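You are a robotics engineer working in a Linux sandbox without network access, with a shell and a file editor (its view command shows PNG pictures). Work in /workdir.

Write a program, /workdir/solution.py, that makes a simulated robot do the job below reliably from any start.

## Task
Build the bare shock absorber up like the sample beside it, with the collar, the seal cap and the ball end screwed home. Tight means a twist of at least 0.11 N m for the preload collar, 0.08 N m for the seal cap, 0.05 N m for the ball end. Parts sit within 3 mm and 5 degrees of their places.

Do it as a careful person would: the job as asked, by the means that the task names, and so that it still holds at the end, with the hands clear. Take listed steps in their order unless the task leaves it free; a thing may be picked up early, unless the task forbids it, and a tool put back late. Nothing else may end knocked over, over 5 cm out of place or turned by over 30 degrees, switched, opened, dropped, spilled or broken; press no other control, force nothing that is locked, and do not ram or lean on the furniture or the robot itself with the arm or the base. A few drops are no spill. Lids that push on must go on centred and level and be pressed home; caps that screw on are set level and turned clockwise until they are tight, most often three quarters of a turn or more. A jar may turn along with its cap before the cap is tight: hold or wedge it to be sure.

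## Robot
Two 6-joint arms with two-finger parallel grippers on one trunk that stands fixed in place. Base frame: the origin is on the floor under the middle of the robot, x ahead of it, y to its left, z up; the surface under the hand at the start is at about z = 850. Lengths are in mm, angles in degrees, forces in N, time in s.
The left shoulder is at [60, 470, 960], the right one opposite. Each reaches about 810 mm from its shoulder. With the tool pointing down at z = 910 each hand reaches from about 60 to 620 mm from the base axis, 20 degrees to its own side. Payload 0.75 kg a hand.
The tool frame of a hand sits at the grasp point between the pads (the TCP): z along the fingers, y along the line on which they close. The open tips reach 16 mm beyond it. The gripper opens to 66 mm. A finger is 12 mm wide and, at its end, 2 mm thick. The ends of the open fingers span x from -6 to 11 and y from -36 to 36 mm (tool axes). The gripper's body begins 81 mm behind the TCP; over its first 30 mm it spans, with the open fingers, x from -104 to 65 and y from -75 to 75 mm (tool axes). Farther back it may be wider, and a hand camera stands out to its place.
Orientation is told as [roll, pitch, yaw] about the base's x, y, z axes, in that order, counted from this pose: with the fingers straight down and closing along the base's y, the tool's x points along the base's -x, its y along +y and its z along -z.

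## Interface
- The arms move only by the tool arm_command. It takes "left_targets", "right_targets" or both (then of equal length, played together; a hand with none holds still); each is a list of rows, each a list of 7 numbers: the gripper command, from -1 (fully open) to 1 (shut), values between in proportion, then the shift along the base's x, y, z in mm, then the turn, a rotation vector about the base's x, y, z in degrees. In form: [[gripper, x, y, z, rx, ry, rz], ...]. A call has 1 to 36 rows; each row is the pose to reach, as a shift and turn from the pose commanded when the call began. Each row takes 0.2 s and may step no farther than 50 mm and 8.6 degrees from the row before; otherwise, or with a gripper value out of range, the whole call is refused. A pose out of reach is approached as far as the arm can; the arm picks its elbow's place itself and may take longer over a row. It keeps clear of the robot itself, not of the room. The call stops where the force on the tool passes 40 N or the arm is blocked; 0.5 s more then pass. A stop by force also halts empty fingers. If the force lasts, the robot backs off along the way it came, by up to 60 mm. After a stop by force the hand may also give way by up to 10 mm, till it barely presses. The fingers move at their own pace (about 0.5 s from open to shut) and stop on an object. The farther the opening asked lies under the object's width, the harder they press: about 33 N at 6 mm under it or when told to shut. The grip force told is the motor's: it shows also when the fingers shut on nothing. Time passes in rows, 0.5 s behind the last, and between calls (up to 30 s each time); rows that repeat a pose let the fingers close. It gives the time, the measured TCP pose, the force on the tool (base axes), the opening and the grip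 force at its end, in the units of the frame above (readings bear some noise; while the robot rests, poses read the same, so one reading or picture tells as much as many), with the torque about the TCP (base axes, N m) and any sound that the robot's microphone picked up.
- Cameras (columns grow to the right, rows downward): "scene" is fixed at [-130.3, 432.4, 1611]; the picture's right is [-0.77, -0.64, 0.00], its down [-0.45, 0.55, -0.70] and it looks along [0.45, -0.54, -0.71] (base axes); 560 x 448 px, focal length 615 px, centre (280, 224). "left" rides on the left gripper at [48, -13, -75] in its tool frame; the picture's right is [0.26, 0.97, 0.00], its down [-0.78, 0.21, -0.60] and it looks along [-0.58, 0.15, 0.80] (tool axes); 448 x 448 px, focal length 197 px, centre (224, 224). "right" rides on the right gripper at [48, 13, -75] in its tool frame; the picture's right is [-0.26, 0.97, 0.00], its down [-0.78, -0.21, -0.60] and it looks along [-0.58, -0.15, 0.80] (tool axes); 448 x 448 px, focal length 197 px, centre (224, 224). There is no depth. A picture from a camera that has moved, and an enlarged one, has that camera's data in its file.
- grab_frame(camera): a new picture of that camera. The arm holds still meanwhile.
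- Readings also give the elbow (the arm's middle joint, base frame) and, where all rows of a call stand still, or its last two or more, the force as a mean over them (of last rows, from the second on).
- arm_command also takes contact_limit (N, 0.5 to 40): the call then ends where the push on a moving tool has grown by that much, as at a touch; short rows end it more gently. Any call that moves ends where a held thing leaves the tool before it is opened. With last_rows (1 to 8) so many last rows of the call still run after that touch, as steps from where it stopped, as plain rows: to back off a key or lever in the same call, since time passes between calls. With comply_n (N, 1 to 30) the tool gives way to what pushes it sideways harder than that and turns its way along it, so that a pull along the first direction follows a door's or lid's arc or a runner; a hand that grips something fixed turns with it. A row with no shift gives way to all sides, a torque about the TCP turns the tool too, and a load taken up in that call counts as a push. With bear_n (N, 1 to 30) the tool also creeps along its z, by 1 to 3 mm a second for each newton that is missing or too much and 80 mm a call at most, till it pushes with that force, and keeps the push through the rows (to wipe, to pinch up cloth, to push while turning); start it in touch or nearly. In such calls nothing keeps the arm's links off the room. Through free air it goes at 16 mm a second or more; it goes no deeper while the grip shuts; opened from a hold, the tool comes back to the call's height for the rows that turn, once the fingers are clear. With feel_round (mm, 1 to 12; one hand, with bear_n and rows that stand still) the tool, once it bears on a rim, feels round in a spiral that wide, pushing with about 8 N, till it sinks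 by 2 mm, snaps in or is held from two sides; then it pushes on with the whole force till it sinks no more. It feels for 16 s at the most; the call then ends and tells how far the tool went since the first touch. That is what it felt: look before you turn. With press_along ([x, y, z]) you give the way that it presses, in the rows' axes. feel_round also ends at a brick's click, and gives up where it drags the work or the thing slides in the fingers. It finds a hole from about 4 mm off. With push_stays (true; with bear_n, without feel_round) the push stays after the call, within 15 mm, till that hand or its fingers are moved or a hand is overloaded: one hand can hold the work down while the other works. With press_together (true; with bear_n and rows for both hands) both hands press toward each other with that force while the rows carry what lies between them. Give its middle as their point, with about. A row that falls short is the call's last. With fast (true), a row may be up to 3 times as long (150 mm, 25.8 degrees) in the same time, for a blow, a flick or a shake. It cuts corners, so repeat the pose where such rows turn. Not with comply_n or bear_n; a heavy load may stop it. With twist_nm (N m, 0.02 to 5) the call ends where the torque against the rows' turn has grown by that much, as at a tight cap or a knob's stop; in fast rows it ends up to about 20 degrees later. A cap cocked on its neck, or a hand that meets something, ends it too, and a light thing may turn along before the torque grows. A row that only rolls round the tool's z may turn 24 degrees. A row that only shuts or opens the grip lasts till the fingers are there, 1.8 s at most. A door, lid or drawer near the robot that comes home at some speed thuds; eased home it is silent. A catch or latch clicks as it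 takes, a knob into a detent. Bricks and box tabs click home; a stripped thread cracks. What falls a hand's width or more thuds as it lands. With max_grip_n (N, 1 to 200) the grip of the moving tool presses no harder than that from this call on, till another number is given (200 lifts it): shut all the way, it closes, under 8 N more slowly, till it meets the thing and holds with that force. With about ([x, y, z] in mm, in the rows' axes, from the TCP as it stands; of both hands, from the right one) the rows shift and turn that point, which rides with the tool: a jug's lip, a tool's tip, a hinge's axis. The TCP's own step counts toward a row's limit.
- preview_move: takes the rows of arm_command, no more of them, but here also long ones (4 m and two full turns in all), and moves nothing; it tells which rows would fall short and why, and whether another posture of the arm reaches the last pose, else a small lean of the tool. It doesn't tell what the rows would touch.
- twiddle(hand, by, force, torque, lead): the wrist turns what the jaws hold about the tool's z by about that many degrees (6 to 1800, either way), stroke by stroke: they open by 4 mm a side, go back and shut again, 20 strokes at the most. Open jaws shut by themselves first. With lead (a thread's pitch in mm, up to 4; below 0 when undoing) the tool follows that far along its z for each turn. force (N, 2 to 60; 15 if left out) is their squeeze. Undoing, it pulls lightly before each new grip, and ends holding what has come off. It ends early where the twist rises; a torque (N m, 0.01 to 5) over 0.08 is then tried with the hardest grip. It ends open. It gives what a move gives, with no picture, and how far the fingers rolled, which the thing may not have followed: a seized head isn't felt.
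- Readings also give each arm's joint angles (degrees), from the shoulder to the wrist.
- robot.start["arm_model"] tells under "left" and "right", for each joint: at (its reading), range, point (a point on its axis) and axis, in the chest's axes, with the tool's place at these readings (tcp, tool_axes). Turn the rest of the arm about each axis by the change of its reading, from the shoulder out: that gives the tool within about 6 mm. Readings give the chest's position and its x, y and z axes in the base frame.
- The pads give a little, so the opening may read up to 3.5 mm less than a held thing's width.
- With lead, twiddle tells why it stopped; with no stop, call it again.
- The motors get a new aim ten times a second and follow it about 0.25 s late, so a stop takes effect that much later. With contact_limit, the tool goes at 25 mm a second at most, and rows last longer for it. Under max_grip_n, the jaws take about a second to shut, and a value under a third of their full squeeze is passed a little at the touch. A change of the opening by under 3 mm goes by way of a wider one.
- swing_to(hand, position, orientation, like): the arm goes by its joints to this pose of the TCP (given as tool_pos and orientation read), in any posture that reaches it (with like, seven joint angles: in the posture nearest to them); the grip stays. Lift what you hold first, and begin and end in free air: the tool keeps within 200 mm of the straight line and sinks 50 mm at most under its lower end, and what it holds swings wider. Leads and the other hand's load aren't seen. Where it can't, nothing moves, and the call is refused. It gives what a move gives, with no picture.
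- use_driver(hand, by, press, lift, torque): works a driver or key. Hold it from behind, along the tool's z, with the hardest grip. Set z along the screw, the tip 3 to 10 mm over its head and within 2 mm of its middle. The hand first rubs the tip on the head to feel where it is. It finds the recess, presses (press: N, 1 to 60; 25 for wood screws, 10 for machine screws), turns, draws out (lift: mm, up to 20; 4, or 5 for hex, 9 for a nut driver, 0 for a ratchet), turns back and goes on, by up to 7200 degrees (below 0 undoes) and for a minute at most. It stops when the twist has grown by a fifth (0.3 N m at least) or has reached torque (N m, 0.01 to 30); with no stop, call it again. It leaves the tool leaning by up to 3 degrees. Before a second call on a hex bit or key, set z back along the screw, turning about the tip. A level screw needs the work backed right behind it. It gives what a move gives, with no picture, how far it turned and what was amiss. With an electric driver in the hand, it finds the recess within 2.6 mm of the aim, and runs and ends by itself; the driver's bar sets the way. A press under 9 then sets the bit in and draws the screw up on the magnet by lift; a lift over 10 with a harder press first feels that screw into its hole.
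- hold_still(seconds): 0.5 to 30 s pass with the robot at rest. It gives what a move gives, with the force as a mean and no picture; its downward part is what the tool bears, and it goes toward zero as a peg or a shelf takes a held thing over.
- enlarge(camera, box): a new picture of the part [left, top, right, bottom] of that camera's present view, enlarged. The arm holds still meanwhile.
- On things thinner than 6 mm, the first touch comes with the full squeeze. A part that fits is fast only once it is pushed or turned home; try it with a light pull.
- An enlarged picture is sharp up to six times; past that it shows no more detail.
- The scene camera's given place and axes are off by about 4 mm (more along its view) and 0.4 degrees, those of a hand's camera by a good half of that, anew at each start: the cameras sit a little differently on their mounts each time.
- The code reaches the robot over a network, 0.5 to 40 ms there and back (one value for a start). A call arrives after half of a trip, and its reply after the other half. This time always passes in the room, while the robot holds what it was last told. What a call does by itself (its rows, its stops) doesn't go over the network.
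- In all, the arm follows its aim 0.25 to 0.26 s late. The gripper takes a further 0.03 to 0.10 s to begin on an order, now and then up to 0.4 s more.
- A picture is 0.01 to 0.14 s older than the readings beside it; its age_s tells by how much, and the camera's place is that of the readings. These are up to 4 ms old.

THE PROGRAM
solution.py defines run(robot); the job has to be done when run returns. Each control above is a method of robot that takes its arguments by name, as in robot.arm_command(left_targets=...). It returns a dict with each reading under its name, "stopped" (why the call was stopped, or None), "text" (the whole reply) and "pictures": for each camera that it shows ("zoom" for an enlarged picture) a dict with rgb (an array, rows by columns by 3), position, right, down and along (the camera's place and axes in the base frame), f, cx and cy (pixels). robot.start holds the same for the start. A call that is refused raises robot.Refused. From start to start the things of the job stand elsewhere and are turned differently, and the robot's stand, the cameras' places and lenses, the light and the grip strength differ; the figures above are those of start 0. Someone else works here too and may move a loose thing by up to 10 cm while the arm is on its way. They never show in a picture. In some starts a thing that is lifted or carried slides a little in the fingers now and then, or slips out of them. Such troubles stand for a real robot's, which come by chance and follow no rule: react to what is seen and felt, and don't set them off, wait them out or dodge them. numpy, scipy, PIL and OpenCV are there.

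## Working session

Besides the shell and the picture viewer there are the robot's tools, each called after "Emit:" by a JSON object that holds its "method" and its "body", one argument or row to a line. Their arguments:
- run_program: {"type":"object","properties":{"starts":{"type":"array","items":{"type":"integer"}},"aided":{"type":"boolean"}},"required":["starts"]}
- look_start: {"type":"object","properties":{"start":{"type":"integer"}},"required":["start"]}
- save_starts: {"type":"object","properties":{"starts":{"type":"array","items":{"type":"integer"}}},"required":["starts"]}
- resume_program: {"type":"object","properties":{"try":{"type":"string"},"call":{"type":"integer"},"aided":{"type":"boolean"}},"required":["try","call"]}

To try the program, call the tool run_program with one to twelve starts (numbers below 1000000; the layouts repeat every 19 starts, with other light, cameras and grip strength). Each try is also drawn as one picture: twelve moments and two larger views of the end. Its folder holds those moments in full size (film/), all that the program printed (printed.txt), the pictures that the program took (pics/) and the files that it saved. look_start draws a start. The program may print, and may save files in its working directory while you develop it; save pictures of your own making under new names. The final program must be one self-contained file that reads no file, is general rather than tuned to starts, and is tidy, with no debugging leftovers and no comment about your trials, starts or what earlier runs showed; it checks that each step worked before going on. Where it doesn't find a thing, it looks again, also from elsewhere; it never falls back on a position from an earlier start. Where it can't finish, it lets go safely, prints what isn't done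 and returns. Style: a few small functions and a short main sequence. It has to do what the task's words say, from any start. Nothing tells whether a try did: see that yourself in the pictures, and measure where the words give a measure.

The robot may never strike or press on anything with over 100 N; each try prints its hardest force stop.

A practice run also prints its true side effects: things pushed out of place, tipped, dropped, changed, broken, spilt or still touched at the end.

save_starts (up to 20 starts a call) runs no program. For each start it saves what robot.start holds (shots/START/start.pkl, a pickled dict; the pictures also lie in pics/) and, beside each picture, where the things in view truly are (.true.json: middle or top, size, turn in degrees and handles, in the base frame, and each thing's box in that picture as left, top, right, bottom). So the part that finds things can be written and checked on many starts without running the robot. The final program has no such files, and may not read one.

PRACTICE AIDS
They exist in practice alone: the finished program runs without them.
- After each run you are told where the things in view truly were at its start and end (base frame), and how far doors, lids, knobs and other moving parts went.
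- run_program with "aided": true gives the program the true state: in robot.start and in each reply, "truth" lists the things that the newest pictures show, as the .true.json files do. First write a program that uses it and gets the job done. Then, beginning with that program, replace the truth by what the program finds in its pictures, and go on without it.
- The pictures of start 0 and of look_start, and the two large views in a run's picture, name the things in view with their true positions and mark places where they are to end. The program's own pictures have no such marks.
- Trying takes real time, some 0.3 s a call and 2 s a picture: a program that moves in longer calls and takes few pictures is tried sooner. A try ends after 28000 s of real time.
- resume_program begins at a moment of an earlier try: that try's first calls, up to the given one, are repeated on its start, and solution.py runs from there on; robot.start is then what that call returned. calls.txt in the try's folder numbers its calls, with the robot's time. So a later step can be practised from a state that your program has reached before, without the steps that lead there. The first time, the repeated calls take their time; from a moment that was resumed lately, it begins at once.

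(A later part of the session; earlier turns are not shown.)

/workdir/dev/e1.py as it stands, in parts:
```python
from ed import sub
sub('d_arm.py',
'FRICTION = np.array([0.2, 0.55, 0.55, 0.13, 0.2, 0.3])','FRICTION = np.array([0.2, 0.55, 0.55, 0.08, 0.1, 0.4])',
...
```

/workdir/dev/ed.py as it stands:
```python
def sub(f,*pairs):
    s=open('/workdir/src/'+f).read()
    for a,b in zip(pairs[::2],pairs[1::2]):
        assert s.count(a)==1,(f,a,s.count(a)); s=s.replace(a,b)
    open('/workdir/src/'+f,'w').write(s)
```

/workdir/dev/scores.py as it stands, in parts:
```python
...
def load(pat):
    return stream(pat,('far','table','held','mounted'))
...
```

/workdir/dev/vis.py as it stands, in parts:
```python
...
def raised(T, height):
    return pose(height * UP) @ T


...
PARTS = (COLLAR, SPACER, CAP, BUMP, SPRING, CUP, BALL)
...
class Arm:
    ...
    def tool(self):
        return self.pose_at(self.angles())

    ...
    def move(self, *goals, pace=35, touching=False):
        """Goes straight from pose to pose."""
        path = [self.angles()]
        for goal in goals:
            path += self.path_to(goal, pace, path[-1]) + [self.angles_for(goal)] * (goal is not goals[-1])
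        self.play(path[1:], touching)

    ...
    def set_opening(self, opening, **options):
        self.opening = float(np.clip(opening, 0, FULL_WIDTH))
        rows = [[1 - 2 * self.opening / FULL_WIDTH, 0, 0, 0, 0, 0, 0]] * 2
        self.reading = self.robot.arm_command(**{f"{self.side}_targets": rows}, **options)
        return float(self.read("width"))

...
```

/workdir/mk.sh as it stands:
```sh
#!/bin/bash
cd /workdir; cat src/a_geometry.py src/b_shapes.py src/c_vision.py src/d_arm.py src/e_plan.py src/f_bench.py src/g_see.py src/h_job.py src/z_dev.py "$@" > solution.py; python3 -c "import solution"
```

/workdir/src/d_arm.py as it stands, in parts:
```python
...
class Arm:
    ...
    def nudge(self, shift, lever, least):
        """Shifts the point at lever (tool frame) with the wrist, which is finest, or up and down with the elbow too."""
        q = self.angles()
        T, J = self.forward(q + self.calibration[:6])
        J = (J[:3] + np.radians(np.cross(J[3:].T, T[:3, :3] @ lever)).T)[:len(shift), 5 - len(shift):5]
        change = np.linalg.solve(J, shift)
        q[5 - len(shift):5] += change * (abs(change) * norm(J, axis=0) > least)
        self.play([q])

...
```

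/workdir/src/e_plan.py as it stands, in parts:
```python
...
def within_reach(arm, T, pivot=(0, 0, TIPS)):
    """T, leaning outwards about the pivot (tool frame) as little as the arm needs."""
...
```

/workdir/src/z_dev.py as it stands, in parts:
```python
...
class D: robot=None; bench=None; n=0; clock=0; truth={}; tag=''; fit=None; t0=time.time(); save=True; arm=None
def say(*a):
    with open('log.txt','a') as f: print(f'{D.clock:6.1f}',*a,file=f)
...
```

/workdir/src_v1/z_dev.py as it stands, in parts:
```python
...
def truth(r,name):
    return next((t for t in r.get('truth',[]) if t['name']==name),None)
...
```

Emit:
{"method": "run_program", "body": {
  "starts": [4011,4012,4013,4014,4015,4016],
  "aided": true
}}

```text
start 4011: the program ran to its end; ended at 1497 s after 349 calls; force stops 0; side effects: sh spring is still touched; picture: runs/036_start4011/film.png
truly, at the start (base frame, mm): bump stop middle [258.0, -80.0, 855.0], turned 163.0 degrees; spacer ring middle [257.0, 258.0, 854.0], turned 47.0 degrees; shock spring middle [430.0, 164.0, 882.0], turned -54.0 degrees; spring cup middle [347.0, 25.0, 856.0], turned -132.0 degrees; preload collar middle [346.0, -62.0, 854.0], turned -23.0 degrees; seal cap middle [350.0, 365.0, 856.0], turned 43.0 degrees; ball end middle [227.0, -26.0, 864.0], turned -144.0 degrees; steering wheel middle [516.0, 306.0, 1002.0], turned to 0.0 degrees (shut 0.0, open 35.0); truing lever middle [576.0, 53.0, 1005.0], turned to -0.0 degrees (shut 0.0, open 28.0); steering trim knob middle [557.0, 318.0, 1043.0], turned to -0.0 degrees (shut -90.0, open 90.0); yellow-ringed spare front wheel middle [510.0, 200.0, 867.0], turned -90.0 degrees; truer switch middle [544.0, 104.0, 890.0], slid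 to 0.0 (shut 0.0, open 12.0); sanding block middle [540.0, -165.0, 865.0], turned 0.0 degrees; transmitter power switch middle [557.0, 367.0, 1042.0], slid to 0.0 (shut 0.0, open 8.0); truer arbor middle [583.0, 30.0, 920.0], turned to -0.0 degrees (shut 0.0, open 360.0); radio transmitter middle [560.0, 332.0, 966.0], turned -90.0 degrees
truly, at the end (base frame, mm): bump stop middle [275.0, -37.0, 855.0], turned -176.0 degrees; spacer ring middle [257.0, 258.0, 854.0], turned 47.0 degrees; shock spring middle [177.0, 90.0, 855.0], turned 111.0 degrees; spring cup middle [347.0, 25.0, 856.0], turned -132.0 degrees; preload collar middle [346.0, -62.0, 854.0], turned -23.0 degrees; seal cap middle [206.0, 172.0, 856.0], turned -61.0 degrees; ball end middle [280.0, 323.0, 864.0], turned -159.0 degrees; transmitter power switch middle [557.0, 367.0, 1042.0], slid to 0.0 (shut 0.0, open 8.0); steering wheel middle [516.0, 306.0, 1002.0], turned to 0.0 degrees (shut 0.0, open 35.0); steering trim knob middle [557.0, 318.0, 1043.0], turned to -0.0 degrees (shut -90.0, open 90.0); radio transmitter middle [560.0, 332.0, 966.0], turned -90.0 degrees
truly, parts that move: steering wheel turns from 0 (shut) to 35 (open) degrees: 0 at the start, 0 to 0 on the way, 0 at the end; truing lever turns from 0 (shut) to 28 (open) degrees: -0 at the start, -0 to -0 on the way, -0 at the end; steering trim knob turns from -90 (shut) to 90 (open) degrees: -0 at the start, -0 to -0 on the way, -0 at the end; truer switch slides from 0 (shut) to 12 (open) mm: 0 at the start, 0 to 0 on the way, 0 at the end; transmitter power switch slides from 0 (shut) to 8 (open) mm: 0 at the start, 0 to 0 on the way, 0 at the end; truer arbor turns from 0 (shut) to 360 (open) degrees: -0 at the start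, -0 to -0 on the way, -0 at the end; throttle trigger turns from 0 (shut) to 24 (open) degrees: -0 at the start, -0 to -0 on the way, -0 at the end
ball end: tilt 97 z 855.0 -> 0 ['righted', 'righted', 'righted', 'seen upright'] 415s
shock spring: tilt 111 z 856.0 -> 111 ['unfound'] 400s
seal cap: tilt 180 z 856.0 -> 180 ['unfound'] 262s
bump stop: tilt 90 z 856.0 -> 0 ['righted', 'seen upright'] 108s

start 4012: the program ran to its end; ended at 1301 s after 290 calls; force stops 0; side effects: sh spring is still touched; picture: runs/036_start4012/film.png
truly, at the start (base frame, mm): bump stop middle [292.0, -98.0, 855.0], turned 8.0 degrees; spacer ring middle [373.0, 448.0, 854.0], turned -94.0 degrees; shock spring middle [250.0, 54.0, 882.0], turned 121.0 degrees; spring cup middle [299.0, 343.0, 856.0], turned -17.0 degrees; preload collar middle [400.0, 158.0, 854.0], turned -31.0 degrees; seal cap middle [381.0, 309.0, 856.0], turned 131.0 degrees; ball end middle [409.0, -56.0, 864.0], turned -71.0 degrees; steering wheel middle [516.0, 306.0, 1002.0], turned to 0.0 degrees (shut 0.0, open 35.0); steering trim knob middle [557.0, 318.0, 1043.0], turned to -0.0 degrees (shut -90.0, open 90.0); truing lever middle [576.0, 53.0, 1005.0], turned to -0.0 degrees (shut 0.0, open 28.0); transmitter power switch middle [557.0, 367.0, 1042.0], slid to 0.0 (shut 0.0, open 8.0); yellow-ringed spare front wheel middle [510.0, 200.0, 867.0], turned -90.0 degrees; radio transmitter middle [560.0, 332.0, 966.0], turned -90.0 degrees; truer arbor middle [583.0, 30.0, 920.0], turned to -0.0 degrees (shut 0.0, open 360.0); sanding block middle [540.0, -165.0, 865.0], turned 0.0 degrees; tyre truer middle [600.0, 30.0, 910.0], turned -90.0 degrees
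truly, at the end (base frame, mm): bump stop middle [238.0, 50.0, 855.0], turned 65.0 degrees; spacer ring middle [373.0, 448.0, 854.0], turned -94.0 degrees; shock spring middle [162.0, -22.0, 845.0], turned -128.0 degrees; spring cup middle [299.0, 343.0, 856.0], turned -17.0 degrees; preload collar middle [400.0, 158.0, 854.0], turned -31.0 degrees; seal cap middle [205.0, 223.0, 856.0], turned -159.0 degrees; ball end middle [243.0, 145.0, 864.0], turned -130.0 degrees; transmitter power switch middle [557.0, 367.0, 1042.0], slid to 0.0 (shut 0.0, open 8.0); steering wheel middle [516.0, 306.0, 1002.0], turned to 0.0 degrees (shut 0.0, open 35.0); steering trim knob middle [557.0, 318.0, 1043.0], turned to -0.0 degrees (shut -90.0, open 90.0); radio transmitter middle [560.0, 332.0, 966.0], turned -90.0 degrees; charging lead plug middle [515.0, 627.0, 853.0], turned 0.0 degrees; red charging lead middle [573.0, 535.0, 853.0]; black charging lead middle [576.0, 542.0, 854.0]
truly, parts that move: steering wheel turns from 0 (shut) to 35 (open) degrees: 0 at the start, 0 to 0 on the way, 0 at the end; steering trim knob turns from -90 (shut) to 90 (open) degrees: -0 at the start, -0 to -0 on the way, -0 at the end; truing lever turns from 0 (shut) to 28 (open) degrees: -0 at the start, -0 to -0 on the way, -0 at the end; transmitter power switch slides from 0 (shut) to 8 (open) mm: 0 at the start, 0 to 0 on the way, 0 at the end; truer arbor turns from 0 (shut) to 360 (open) degrees: -0 at the start, -0 to -0 on the way, -0 at the end; truer switch slides from 0 (shut) to 12 (open) mm: 0 at the start, 0 to 0 on the way, 0 at the end; throttle trigger turns from 0 (shut) to 24 (open) degrees: -0 at the start, -0 to -0 on the way, -0 at the end; pack D connector turns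 from 0 (shut) to 40 (open) degrees: -0 at the start, -0 to -0 on the way, -0 at the end
shock spring: tilt 90 z 845.0 -> 90 ['unfound'] 448s
ball end: tilt 97 z 855.0 -> 0 ['righted', 'seen upright'] 216s
bump stop: tilt 90 z 856.0 -> 0 ['righted', 'seen upright'] 80s
seal cap: tilt 180 z 856.0 -> 180 ['unfound'] 259s

start 4013: the program ran to its end; ended at 1007 s after 323 calls; force stops 0; side effects: none; picture: runs/036_start4013/film.png
truly, at the start (base frame, mm): bump stop middle [404.0, 86.0, 855.0], turned -111.0 degrees; spacer ring middle [320.0, 29.0, 854.0], turned -171.0 degrees; shock spring middle [308.0, -33.0, 882.0], turned 98.0 degrees; spring cup middle [409.0, 239.0, 856.0], turned 109.0 degrees; preload collar middle [454.0, 24.0, 854.0], turned 99.0 degrees; seal cap middle [453.0, 115.0, 856.0], turned -36.0 degrees; ball end middle [345.0, -75.0, 864.0], turned -67.0 degrees; steering wheel middle [516.0, 306.0, 1002.0], turned to 0.0 degrees (shut 0.0, open 35.0); steering trim knob middle [557.0, 318.0, 1043.0], turned to -0.0 degrees (shut -90.0, open 90.0); truing lever middle [576.0, 53.0, 1005.0], turned to -0.0 degrees (shut 0.0, open 28.0); transmitter power switch middle [557.0, 367.0, 1042.0], slid to 0.0 (shut 0.0, open 8.0); yellow-ringed spare front wheel middle [510.0, 200.0, 867.0], turned -90.0 degrees; radio transmitter middle [560.0, 332.0, 966.0], turned -90.0 degrees; truer arbor middle [583.0, 30.0, 920.0], turned to -0.0 degrees (shut 0.0, open 360.0); sanding block middle [540.0, -165.0, 865.0], turned 0.0 degrees; tyre truer middle [600.0, 30.0, 910.0], turned -90.0 degrees
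truly, at the end (base frame, mm): bump stop middle [236.0, -36.0, 855.0], turned 121.0 degrees; spacer ring middle [320.0, 29.0, 854.0], turned -171.0 degrees; shock spring middle [327.0, -40.0, 882.0], turned 70.0 degrees; spring cup middle [409.0, 239.0, 856.0], turned 109.0 degrees; preload collar middle [454.0, 24.0, 854.0], turned 99.0 degrees; seal cap middle [233.0, 147.0, 856.0], turned -99.0 degrees; ball end middle [235.0, 52.0, 864.0], turned -126.0 degrees; transmitter power switch middle [557.0, 367.0, 1042.0], slid to 0.0 (shut 0.0, open 8.0); steering wheel middle [516.0, 306.0, 1002.0], turned to 0.0 degrees (shut 0.0, open 35.0); steering trim knob middle [557.0, 318.0, 1043.0], turned to -0.0 degrees (shut -90.0, open 90.0); radio transmitter middle [560.0, 332.0, 966.0], turned -90.0 degrees
truly, parts that move: steering wheel turns from 0 (shut) to 35 (open) degrees: 0 at the start, 0 to 0 on the way, 0 at the end; steering trim knob turns from -90 (shut) to 90 (open) degrees: -0 at the start, -0 to -0 on the way, -0 at the end; truing lever turns from 0 (shut) to 28 (open) degrees: -0 at the start, -0 to -0 on the way, -0 at the end; transmitter power switch slides from 0 (shut) to 8 (open) mm: 0 at the start, 0 to 0 on the way, 0 at the end; truer arbor turns from 0 (shut) to 360 (open) degrees: -0 at the start, -0 to -0 on the way, -0 at the end; truer switch slides from 0 (shut) to 12 (open) mm: 0 at the start, 0 to 0 on the way, 0 at the end; throttle trigger turns from 0 (shut) to 24 (open) degrees: -0 at the start, -0 to -0 on the way, -0 at the end; pack C connector turns from 0 (shut) to 40 (open) degrees: -0 at the start, -0 to -0 on the way, -0 at the end
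seal cap: tilt 90 z 860.0 -> 0 ['righted', 'seen upright'] 190s
ball end: tilt 87 z 856.0 -> 0 ['righted', 'seen upright'] 237s
bump stop: tilt 90 z 856.0 -> 0 ['righted', 'seen upright'] 90s
shock spring: tilt 90 z 862.0 -> 180 ['righted', 'seen upright'] 184s

start 4014: the program ran to its end; ended at 824 s after 219 calls; force stops 0; side effects: sh bump is still touched; picture: runs/036_start4014/film.png
truly, at the start (base frame, mm): bump stop middle [370.0, 137.0, 855.0], turned 58.0 degrees; spacer ring middle [515.0, 176.0, 854.0], turned -62.0 degrees; shock spring middle [461.0, -78.0, 882.0], turned -45.0 degrees; spring cup middle [358.0, 342.0, 856.0], turned 78.0 degrees; preload collar middle [553.0, 18.0, 854.0], turned 127.0 degrees; seal cap middle [505.0, 222.0, 856.0], turned -178.0 degrees; ball end middle [349.0, 15.0, 864.0], turned -39.0 degrees; steering wheel middle [616.0, 206.0, 1002.0], turned to 0.0 degrees (shut 0.0, open 35.0); truing lever middle [675.0, -47.0, 1005.0], turned to -0.0 degrees (shut 0.0, open 28.0); steering trim knob middle [657.0, 218.0, 1043.0], turned to -0.0 degrees (shut -90.0, open 90.0); yellow-ringed spare front wheel middle [610.0, 100.0, 867.0], turned -90.0 degrees; truer switch middle [644.0, 4.0, 890.0], slid to 0.0 (shut 0.0, open 12.0); radio transmitter middle [660.0, 232.0, 966.0], turned -90.0 degrees
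truly, at the end (base frame, mm): bump stop middle [379.0, 270.0, 859.0], turned 41.0 degrees; spacer ring middle [515.0, 176.0, 854.0], turned -62.0 degrees; shock spring middle [461.0, -78.0, 882.0], turned -45.0 degrees; spring cup middle [358.0, 342.0, 856.0], turned 78.0 degrees; preload collar middle [553.0, 18.0, 854.0], turned 127.0 degrees; seal cap middle [435.0, 263.0, 856.0], turned 127.0 degrees; ball end middle [328.0, 40.0, 864.0], turned -57.0 degrees; steering wheel middle [616.0, 206.0, 1002.0], turned to 0.0 degrees (shut 0.0, open 35.0); yellow-ringed spare front wheel middle [610.0, 100.0, 867.0], turned -90.0 degrees; radio transmitter middle [660.0, 232.0, 966.0], turned -90.0 degrees; steering trim knob middle [657.0, 218.0, 1043.0], turned to -0.0 degrees (shut -90.0, open 90.0); red charging lead middle [673.0, 435.0, 853.0]; black charging lead middle [676.0, 441.0, 854.0]; truer switch middle [644.0, 4.0, 890.0], slid to 0.0 (shut 0.0, open 12.0); pack C connector middle [606.0, 639.0, 879.0], turned to -0.0 degrees (shut 0.0, open 40.0); battery pack middle [607.0, 653.0, 869.0], turned -90.0 degrees
truly, parts that move: steering wheel turns from 0 (shut) to 35 (open) degrees: 0 at the start, 0 to 0 on the way, 0 at the end; truing lever turns from 0 (shut) to 28 (open) degrees: -0 at the start, -0 to -0 on the way, -0 at the end; steering trim knob turns from -90 (shut) to 90 (open) degrees: -0 at the start, -0 to -0 on the way, -0 at the end; truer switch slides from 0 (shut) to 12 (open) mm: 0 at the start, 0 to 0 on the way, 0 at the end; truer arbor turns from 0 (shut) to 360 (open) degrees: -0 at the start, -0 to -0 on the way, -0 at the end; transmitter power switch slides from 0 (shut) to 8 (open) mm: 0 at the start, 0 to 0 on the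 way, 0 at the end; throttle trigger turns from 0 (shut) to 24 (open) degrees: -0 at the start, -0 to -0 on the way, -0 at the end; pack C connector turns from 0 (shut) to 40 (open) degrees: -0 at the start, -0 to -0 on the way, -0 at the end
ball end: tilt 97 z 855.0 -> 0 ['righted', 'seen upright'] 228s
seal cap: tilt 180 z 856.0 -> 180 ['unfound'] 250s
(commands)
    ~~~~~~~~~^^^^^^^^^^
  File "solution.py", line 574, in send
    self.reading = self.robot.arm_command(**{f"{self.side}_targets": targets}, **options)
                   ~~~~~~~~~~~~~~~~~~~~~~^^^^^^^^^^^^^^^^^^^^^^^^^^^^^^^^^^^^^^^^^^^^^^^^
  File "solution.py", line 1376, in call
    r=getattr(s.r,name)(**k); s.note(r); s.calls+=1
           ~~~~~~~~~~~~^^
Refused: row 1 steps farther than a row can; nothing moved

start 4015: the program ran to its end; ended at 1155 s after 301 calls; force stops 0; side effects: sh spring is still touched; picture: runs/036_start4015/film.png
truly, at the start (base frame, mm): bump stop middle [436.0, 125.0, 855.0], turned -42.0 degrees; spacer ring middle [373.0, 342.0, 854.0], turned 124.0 degrees; shock spring middle [423.0, -44.0, 882.0], turned 5.0 degrees; spring cup middle [429.0, 381.0, 856.0], turned 45.0 degrees; preload collar middle [314.0, 42.0, 854.0], turned 111.0 degrees; seal cap middle [446.0, 70.0, 856.0], turned 50.0 degrees; ball end middle [250.0, 98.0, 864.0], turned -26.0 degrees; steering wheel middle [516.0, 306.0, 1002.0], turned to 0.0 degrees (shut 0.0, open 35.0); steering trim knob middle [557.0, 318.0, 1043.0], turned to -0.0 degrees (shut -90.0, open 90.0); transmitter power switch middle [557.0, 367.0, 1042.0], slid to 0.0 (shut 0.0, open 8.0); yellow-ringed spare front wheel middle [510.0, 200.0, 867.0], turned -90.0 degrees; truing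 lever middle [576.0, 53.0, 1005.0], turned to -0.0 degrees (shut 0.0, open 28.0); radio transmitter middle [560.0, 332.0, 966.0], turned -90.0 degrees; truer arbor middle [583.0, 30.0, 920.0], turned to -0.0 degrees (shut 0.0, open 360.0); tyre truer middle [600.0, 30.0, 910.0], turned -90.0 degrees
truly, at the end (base frame, mm): bump stop middle [325.0, -41.0, 855.0], turned 1.0 degrees; spacer ring middle [373.0, 342.0, 854.0], turned 124.0 degrees; shock spring middle [185.0, 54.0, 857.0], turned 56.0 degrees; spring cup middle [429.0, 381.0, 856.0], turned 45.0 degrees; preload collar middle [314.0, 42.0, 854.0], turned 111.0 degrees; seal cap middle [236.0, -41.0, 856.0], turned -179.0 degrees; ball end middle [367.0, 5.0, 864.0], turned -111.0 degrees; transmitter power switch middle [557.0, 367.0, 1042.0], slid to 0.0 (shut 0.0, open 8.0); steering wheel middle [516.0, 306.0, 1002.0], turned to 0.0 degrees (shut 0.0, open 35.0); steering trim knob middle [557.0, 318.0, 1043.0], turned to -0.0 degrees (shut -90.0, open 90.0); radio transmitter middle [560.0, 332.0, 966.0], turned -90.0 degrees; charging lead plug middle [515.0, 627.0, 853.0], turned 0.0 degrees; red charging lead middle [573.0, 535.0, 853.0]; black charging lead middle [576.0, 542.0, 854.0]
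truly, parts that move: steering wheel turns from 0 (shut) to 35 (open) degrees: 0 at the start, 0 to 0 on the way, 0 at the end; steering trim knob turns from -90 (shut) to 90 (open) degrees: -0 at the start, -0 to -0 on the way, -0 at the end; transmitter power switch slides from 0 (shut) to 8 (open) mm: 0 at the start, 0 to 0 on the way, 0 at the end; truing lever turns from 0 (shut) to 28 (open) degrees: -0 at the start, -0 to -0 on the way, -0 at the end; truer arbor turns from 0 (shut) to 360 (open) degrees: -0 at the start, -0 to -0 on the way, -0 at the end; throttle trigger turns from 0 (shut) to 24 (open) degrees: -0 at the start, -0 to -0 on the way, -0 at the end; truer switch slides from 0 (shut) to 12 (open) mm: 0 at the start, 0 to 0 on the way, 0 at the end
seal cap: tilt 90 z 859.0 -> 0 ['righted', 'seen upright'] 124s
bump stop: tilt 90 z 856.0 -> 0 ['righted', 'seen upright'] 85s
ball end: tilt 97 z 855.0 -> 0 ['righted', 'seen upright'] 176s
shock spring: tilt 113 z 857.0 -> 113 ['unfound'] 423s

start 4016: the program ran to its end; ended at 803 s after 262 calls; force stops 0; side effects: none; picture: runs/036_start4016/film.png
truly, at the start (base frame, mm): bump stop middle [468.0, -220.0, 855.0], turned -133.0 degrees; spacer ring middle [360.0, 100.0, 854.0], turned -63.0 degrees; shock spring middle [431.0, -125.0, 882.0], turned -87.0 degrees; spring cup middle [398.0, 155.0, 856.0], turned 29.0 degrees; preload collar middle [477.0, -111.0, 854.0], turned -180.0 degrees; seal cap middle [447.0, -52.0, 856.0], turned 46.0 degrees; ball end middle [315.0, -40.0, 864.0], turned 161.0 degrees; steering wheel middle [566.0, 56.0, 1002.0], turned to 0.0 degrees (shut 0.0, open 35.0); steering trim knob middle [607.0, 68.0, 1043.0], turned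 to -0.0 degrees (shut -90.0, open 90.0); transmitter power switch middle [607.0, 117.0, 1042.0], slid to 0.0 (shut 0.0, open 8.0); truing lever middle [626.0, -197.0, 1005.0], turned to -0.0 degrees (shut 0.0, open 28.0); radio transmitter middle [610.0, 82.0, 966.0], turned -90.0 degrees; yellow-ringed spare front wheel middle [560.0, -50.0, 867.0], turned -90.0 degrees; truer switch middle [594.0, -146.0, 890.0], slid to 0.0 (shut 0.0, open 12.0); truer arbor middle [633.0, -220.0, 920.0], turned to -0.0 degrees (shut 0.0, open 360.0); tyre truer middle [650.0, -220.0, 910.0], turned -90.0 degrees
truly, at the end (base frame, mm): bump stop middle [366.0, -274.0, 855.0], turned -101.0 degrees; spacer ring middle [360.0, 100.0, 854.0], turned -63.0 degrees; shock spring middle [418.0, -288.0, 882.0], turned 99.0 degrees; spring cup middle [398.0, 155.0, 856.0], turned 29.0 degrees; preload collar middle [477.0, -111.0, 854.0], turned -180.0 degrees; seal cap middle [447.0, -52.0, 856.0], turned 46.0 degrees; ball end middle [284.0, -67.0, 864.0], turned 137.0 degrees; pack C connector middle [556.0, 489.0, 879.0], turned to -0.0 degrees (shut 0.0, open 40.0); battery pack middle [556.0, 503.0, 869.0], turned -90.0 degrees; sanding block middle [590.0, -415.0, 865.0], turned 0.0 degrees; charging lead plug middle [565.0, 377.0, 853.0], turned 0.0 degrees
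truly, parts that move: steering wheel turns from 0 (shut) to 35 (open) degrees: 0 at the start, 0 to 0 on the way, 0 at the end; steering trim knob turns from -90 (shut) to 90 (open) degrees: -0 at the start, -0 to -0 on the way, -0 at the end; transmitter power switch slides from 0 (shut) to 8 (open) mm: 0 at the start, 0 to 0 on the way, 0 at the end; truing lever turns from 0 (shut) to 28 (open) degrees: -0 at the start, -0 to -0 on the way, -0 at the end; truer switch slides from 0 (shut) to 12 (open) mm: 0 at the start, 0 to 0 on the way, 0 at the end; truer arbor turns from 0 (shut) to 360 (open) degrees: -0 at the start, -0 to -0 on the way, -0 at the end; pack C connector turns from 0 (shut) to 40 (open) degrees: -0 at the start, -0 to -0 on the way, -0 at the end; throttle trigger turns from 0 (shut) to 24 (open) degrees: -0 at the start, -0 to -0 on the way, -0 at the end
bump stop: tilt 90 z 856.0 -> 0 ['righted', 'seen upright'] 99s
seal cap not tipped no hand gets at the seal cap
seal cap: tilt 0 z 856.0 -> 0 ['seen upright'] 29s
ball end: tilt 87 z 856.0 -> 0 ['the fingers missed the ball end', 'righted', 'seen upright'] 331s
shock spring: tilt 90 z 863.0 -> 0 ['righted', 'seen upright'] 112s
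```

```bash
cd /workdir; tail -75 runs/036_start4014/log.txt | cut -c1-300 | grep -v "^ *\(File\|~\|r=\|try\)" | head -70
```

```text
 779.6   open 66 l tips [-87.01 233.09 198.13] tilt 0.3 F [ 1. -0. -1.] w 65.9 g 0.0
 779.6 SCAN left [364. 267. 850.]
 779.6    likely spacer ring [(0.87, [404.0, 183.0]), (0.91, [429.0, 267.0])]
 779.6    likely spring cup [(0.23, [357.0, 344.0]), (0.82, [284.0, 174.0])]
 779.6  [69] far spring cup share 0.89 off [-0.14  0.35  0.15  0.03 -0.01 -0.  ] doubt [2.  2.  0.4 0.2 0.2 0.1]
 779.6     like 0.89 colour 1.00 ok [357.3  344.8  849.88] spin -0 true [358.0, 342.0, 856.0] yaw 78.0 tilt 0 age 0
 779.6    likely ball end [(0.75, [425.0, 266.0]), (0.75, [423.0, 269.0])]
 779.6  [70] scanpic bump stop
 779.6    likely bump stop [(0.61, [366.0, 266.0])]
 779.6    likely bump stop [(0.44, [370.0, 267.0]), (0.53, [370.0, 266.0])]
 779.6  [71] far bump stop share 0.56 off [ 0.87 -0.09 -0.39  1.03  0.47  0.  ] doubt [2.  2.  2.  6.  6.  0.1]
 779.6     like 0.60 colour 0.85 ok [370.07 267.54 856.05] spin -122 true [365.0, 264.0, 856.0] yaw -81.0 tilt 90 age 0
 779.6 FOUND bump stop (array([365., 267., 849.]), 'head -171 tilt 90') true [365.0, 264.0, 856.0] yaw -81.0 tilt 90 age 0
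 779.6 GRASP bump stop left yaw -0 lean -32 direct False lies True tilt 15
 803.7  [72] table bump stop share 0.73 off [-0.01  1.54 -1.56  0.19  1.82 -0.  ] doubt [2.5 2.5 3.  4.  4.  0.1]
 803.7     like 0.70 colour 1.00 ok [371.85 266.26 856.07] spin -120 true [365.0, 264.0, 856.0] yaw -81.0 tilt 90 age 0
 806.0   settled [-0.18 -0.28  0.78]
 807.0   settled [-0.95 -1.54  0.34]
 809.3   open 0 l tips [-58.21 232.36   2.46] tilt 32.0 F [-2.  2.  0.] w 12.7 g 9.5
 810.2   open 0 l tips [-57.16 231.37   3.11] tilt 32.3 F [0. 1. 2.] w 12.4 g 31.1
 810.2 PUT DOWN bump stop
 822.7   settled [-0.3   0.03  0.44]
 823.6 Traceback (most recent call last):
    take(bench,part); events.append('righted')
    put_down(bench, arm, part)
    arm.come_down(raised(T, overhang(arm)))
    self.settle(goal, 2.0, 1.0, tries=4)
    self.nudge(miss, lever, 0)
    self.play([q])
    self.send(commands)
    self.reading = self.robot.arm_command(**{f"{self.side}_targets": targets}, **options)
Refused: row 1 steps farther than a row can; nothing moved

 823.6 END [] real 1660
```

```bash
cd /workdir/dev; cat > /tmp/p.py <<'E'
import pickle,glob,numpy as np
np.set_printoptions(suppress=True,precision=1,linewidth=200)
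P=pickle.load(open('/workdir/runs/036_start4014/plays.pkl','rb'))
for p in P[-6:]: print(p['clock'],p['n'],'before',p['before'],'want',p['want'],'q',p['q'],'cmd',p['cmd'],'sag',p['sag0'])
print(P[-1]['J'][:3])
E
python /tmp/p.py; tail -4 ../runs/036_start4014/calls.txt
```

```text
806.0 1 before [ 48.3   4.5 130.7 -47.4  37.2 -87. ] want [ 48.3   4.5 130.7 -47.9  36.8 -87. ] q [ 48.3   4.7 130.7 -48.   36.8 -86.9] cmd [ 48.    4.6 130.3 -48.7  36.3 -86.6] sag [-0.3 -0.2 -0.4 -0.7 -0.4  0.3]
807.0 1 before [ 48.3   4.7 130.7 -48.   36.8 -86.9] want [ 48.4   5.6 130.7 -48.7  36.6 -85.3] q [ 48.4   5.8 130.7 -49.3  36.8 -84.8] cmd [ 48.3   6.  129.7 -49.5  36.1 -84.6] sag [-0.3 -0.2 -0.4 -0.7 -0.4  0.3]
818.2 34 before [ 48.3   5.9 130.4 -49.2  36.3 -85.2] want [ 44.2 -17.5 122.8 -33.6  43.9  51.5] q [ 44.  -17.6 122.9 -33.4  43.7  51. ] cmd [ 43.8 -18.3 122.8 -34.   43.2  52.2] sag [-0.2 -0.2 -0.5 -0.2 -0.6  0.3]
821.7 14 before [ 44.  -17.6 122.9 -33.4  43.7  51. ] want [ 44.3   1.9 139.8 -86.   23.5 111.4] q [ 44.1   2.  140.1 -86.1  22.8 112. ] cmd [ 43.8   2.3 139.9 -86.5  22.7 112.6] sag [-0.2 -0.2 -0.5 -0.5 -0.6  0.8]
822.7 1 before [ 44.1   2.  140.1 -86.1  22.8 112. ] want [ 44.1   2.  140.1 -87.8  23.1 112. ] q [ 43.8   2.1 140.1 -88.   22.6 111.9] cmd [ 43.8   2.  139.8 -88.3  23.  112.7] sag [-0.2 -0.2 -0.5 -0.5 -0.2  0.8]
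823.6 1 before [ 43.8   2.1 140.1 -88.   22.6 111.9] want [ 44.3   3.3 140.2 -89.9  23.4 115.7] q [ 44.    2.9 140.4 -89.5  23.6 115.5] cmd [ 44.3   3.6 140.2 -90.4  23.9 116.9] sag [-0.1 -0.2 -0.5 -0.4  0.3  0.8]
[[-3.4 -1.1 -4.9 -0.8  1.6  0. ]
 [-5.5  1.1  4.7  0.8  2.9  0. ]
 [-0.  -6.3 -5.  -0.8  1.1  0. ]]
215 818.2 s arm_command
216 821.7 s arm_command
217 822.7 s arm_command
218 823.6 s arm_command
```

```bash
cd /workdir/dev; cat > /tmp/p.py <<'E'
import pickle,glob,numpy as np
np.set_printoptions(suppress=True,precision=3,linewidth=200)
for pat in ('031','024','036'):
    R3=[];R2=[]
    for f in sorted(glob.glob(f'/workdir/runs/{pat}_start*/plays.pkl')):
        for p in pickle.load(open(f,'rb')):
            if not p['settle']: continue
            J=p['J'][:3]
            s=np.linalg.svd(J[:,2:5])[1]; R3.append(s[-1]/s[0]); s=np.linalg.svd(J[:2,3:5])[1]; R2.append(s[-1]/s[0])
    print(pat,len(R3),np.percentile(R3,[0,.5,2,10,50]),np.percentile(R2,[0,.5,2,10,50]))
E
python /tmp/p.py
```

```text
031 622 [0.143 0.153 0.164 0.173 0.255] [0.635 0.685 0.705 0.737 0.892]
024 1931 [0.111 0.141 0.174 0.267 0.378] [0.526 0.66  0.724 0.851 0.988]
036 302 [0.    0.001 0.003 0.015 0.121] [0.237 0.253 0.264 0.318 0.627]
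```

```bash
cd /workdir; cat > /tmp/e.py <<'E'
import sys; sys.path.insert(0,'/workdir/dev')
from ed import sub
sub('d_arm.py','''        change = np.linalg.solve(J, shift)
''','''        change = np.linalg.lstsq(J, shift, rcond=0.08)[0]
''')
E
python /tmp/e.py; for f in 5 6 7; do echo "--- exp$f"; cat src/exp$f.py; done; cat runs/033_start3003/printed.txt
```

```text
--- exp5


def truth_pose(part):
    t=D.truth[part.name]; return t
def _run(robot):
    bench=Bench(robot); find_stand(bench); search(bench,PARTS)
    rng=np.random.default_rng(int(abs(robot.start['left_tool_pos'][0])*10))
    for part in PARTS:
        try:
            take(bench,part)
            arm=next((a for a in bench.arms if a.held),None)
            if arm is None: continue
            T=arm.tool(); h=rng.choice([30,80,165,165]); 
            arm.move(within_reach(arm,raised(T,h)))
            goal=within_reach(arm,pose([-10,10,0])@raised(T,h+5))
            arm.opening=2*part.radius+10; arm.held=None; arm.move(goal,pace=rng.choice([5,15])); robot.hold_still(seconds=2)
            bench.travel(arm,lookout(arm,T[:3,3]*[1,1,0]+[-20,0,TABLE],250)); arm.set_opening(66)
            robot.grab_frame(camera=arm.side); robot.grab_frame(camera='scene'); t=D.truth[part.name]
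            c=np.array(t['centre']); print(part.name,'h',h,'moved %.0f'%norm(c[:2]-T[:2,3]),'z',c[2],'tilt',t['tilt'],'age %.0f'%(D.clock-t['at']))
            say('DROP',part.name,t)
            if t['tilt']>20 and c[2]>840:
                for hh,sw,back in((200,0,25),(70,30,10),(70,-60,30)):
                    if hh==70 and norm(c[:2]-apply(bench.stand,[0,48,0])[:2])<170: hh=180
                    try: arm.move(lookout(arm,c*[1,1,0]+[-back,0,TABLE],max(hh,0),sw)) if hh>100 or all(norm(P[:2,3]-c[:2])>60 for P in bench.loose.values()) else None
                    except Trouble: continue
                    pic=arm.look(c+np.array([[-1,-1,0],[1,1,0],[-1,1,0],[1,-1,0]])*(part.height/2+16)); D.n+=1
                    cv2.imwrite(f't{D.n:03d}.jpg',pic['rgb'][:,:,::-1])
                    pickle.dump(dict(tag='lying '+part.name,stand=bench.stand,truth=dict(D.truth),side=arm.side,lens=arm.lens(),tool=arm.tool(),width=66.,pic={k:pic[k] for k in('rgb','position','right','down','along','f','cx','cy')}),open(f't{D.n:03d}.pkl','wb'))
        except Trouble as e: print(part.name,e)
--- exp6

_gap=gap_to_seat; FAKED=set()
def gap_to_seat(bench,part):
    g=_gap(bench,part)
    if g is not None and not part.tight and part not in FAKED and int(abs(bench.robot.start['left_tool_pos'][0])*10)%2:
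        FAKED.add(part); return 4.0
    return g
--- exp7

def _run(robot):
    bench=Bench(robot); find_stand(bench); search(bench,PARTS); D.save=False
    rng=np.random.default_rng(int(abs(robot.start['left_tool_pos'][0])*10)); part=BUMP
    arm,yaw,grip,direct=approach(bench,part); P=bench.loose.pop(part); home=P[:3,3].copy(); first=True
    for k in range(32):
        force=(1,2,3,12)[k%4]; hold=7.2
        if k%4==0: lean=rng.choice([0,8,-8,16,-16]); first=True
        object.__setattr__(part,'hold',hold); grip=grip_for(part,lean)
        cost,yaw=best_yaw(arm,[pose(P[:3,3])],grip,2*part.radius+16,bench.room(part))
        if cost==np.inf: continue
        try:
            T=holding(pose(P[:3,3]),yaw,grip); arm.opening=2*part.radius+16
            if first: bench.travel(arm,T); first=False
            else: arm.move(within_reach(arm,raised(arm.tool(),30)))
            arm.move(within_reach(arm,raised(T,part.height-part.hold+25)))
            P=see_below(arm,part,P); T=holding(pose(P[:3,3]),yaw,grip)
            arm.come_down(T); w=arm.set_opening(0,max_grip_n=max(7,force))
            if force==1: w=arm.set_opening(0,max_grip_n=200)
            g=float(arm.read('grip_force'))
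            low=lowest_tip(arm.tool(),w)-P[2,3]
            aligned=pose(P[:3,3],turn(yaw*UP)); arm.held,arm.grip,arm.spin=part,inv(arm.tool())@aligned,inv(aligned)@P; arm.grip[1,3]=0; g0=arm.grip
            arm.move(within_reach(arm,raised(T,50)),pace=25); (force in(2,3)) and arm.set_opening(0,max_grip_n=200 if force==2 else 18); robot.hold_still(seconds=3); g=float(arm.read('grip_force'))
            try: see_held(arm)
            except Trouble as e: pass
            s=untwist(inv(g0)@arm.grip)
            say('TRIAL',force,hold,lean,'low %.1f w %.1f g %.0f'%(low,w,g),'slide',' '.join('%.1f'%v for v in s[:5]),'true',D.truth[part.name]['tilt'])
            arm.come_down(raised(holding(pose(np.r_[P[:2,3],P[2,3]]),yaw,arm.grip),overhang(arm))); arm.set_opening(2*part.radius+16); arm.held=None
            P=pose(np.r_[P[:2,3],TABLE])
        except Trouble as e:
            say('TRIAL failed',e); arm.set_opening(40); arm.held=None; object.__setattr__(part,'hold',7.2)
            bench.loose[part]=P
            try: arm,yaw,grip,direct=approach(bench,part); P=bench.loose.pop(part); first=True
            except Trouble: break
{'clock': 462.9, 'left_tool_pos': [260.2, -17.0, 872.9], 'left_orientation': [-2.3, -1.2, -68.8], 'left_force': [3.0, -5.7, 0.4], 'left_mean force': [1.01, -2.27, 0.01], 'left_wrist_torque': [0.03, 0.1, 0.08], 'left_width': 13.0, 'left_grip_force': 31.9, 'left_joint angles': [66.8, 38.9, 0.0, 67.4, 2.4, 72.7, -2.8], 'left_elbow': [152.1, 254.0, 1156.1]}
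[{'name': 'bump stop', 'centre': [261.0, -12.0, 857.0], 'size': [13.0, 13.0, 11.0], 'yaw': 86.0, 'tilt': 6, 'foot_top_z': [851.0, 864.0]}]
```

```bash
cd /workdir; cat > src/exp10.py <<'E'

_put_on=put_on; DROPPED=set()
def put_on(bench,arm,part):
    rng=np.random.default_rng(int(abs(bench.robot.start['left_tool_pos'][0])*10))
    chosen=[PARTS[i] for i in rng.permutation([2,3,3,4,6,6])[:2]]
    if part in chosen and part not in DROPPED:
        DROPPED.add(part); T=arm.tool(); h=rng.choice([25,60,160])
        arm.move(within_reach(arm,raised(T,h)))
        arm.set_opening(2*part.radius+8); arm.set_opening(0); bench.robot.hold_still(seconds=2); bench.robot.grab_frame(camera=arm.side)
        t=D.truth[part.name]; print('DROP',part.name,h,t['centre'],'tilt',t['tilt'],'at %.0f'%D.clock); say('DROP',part.name,t)
    return _put_on(bench,arm,part)
D.save=False
E
./mk.sh src/exp10.py
```

```text
(no output)
```

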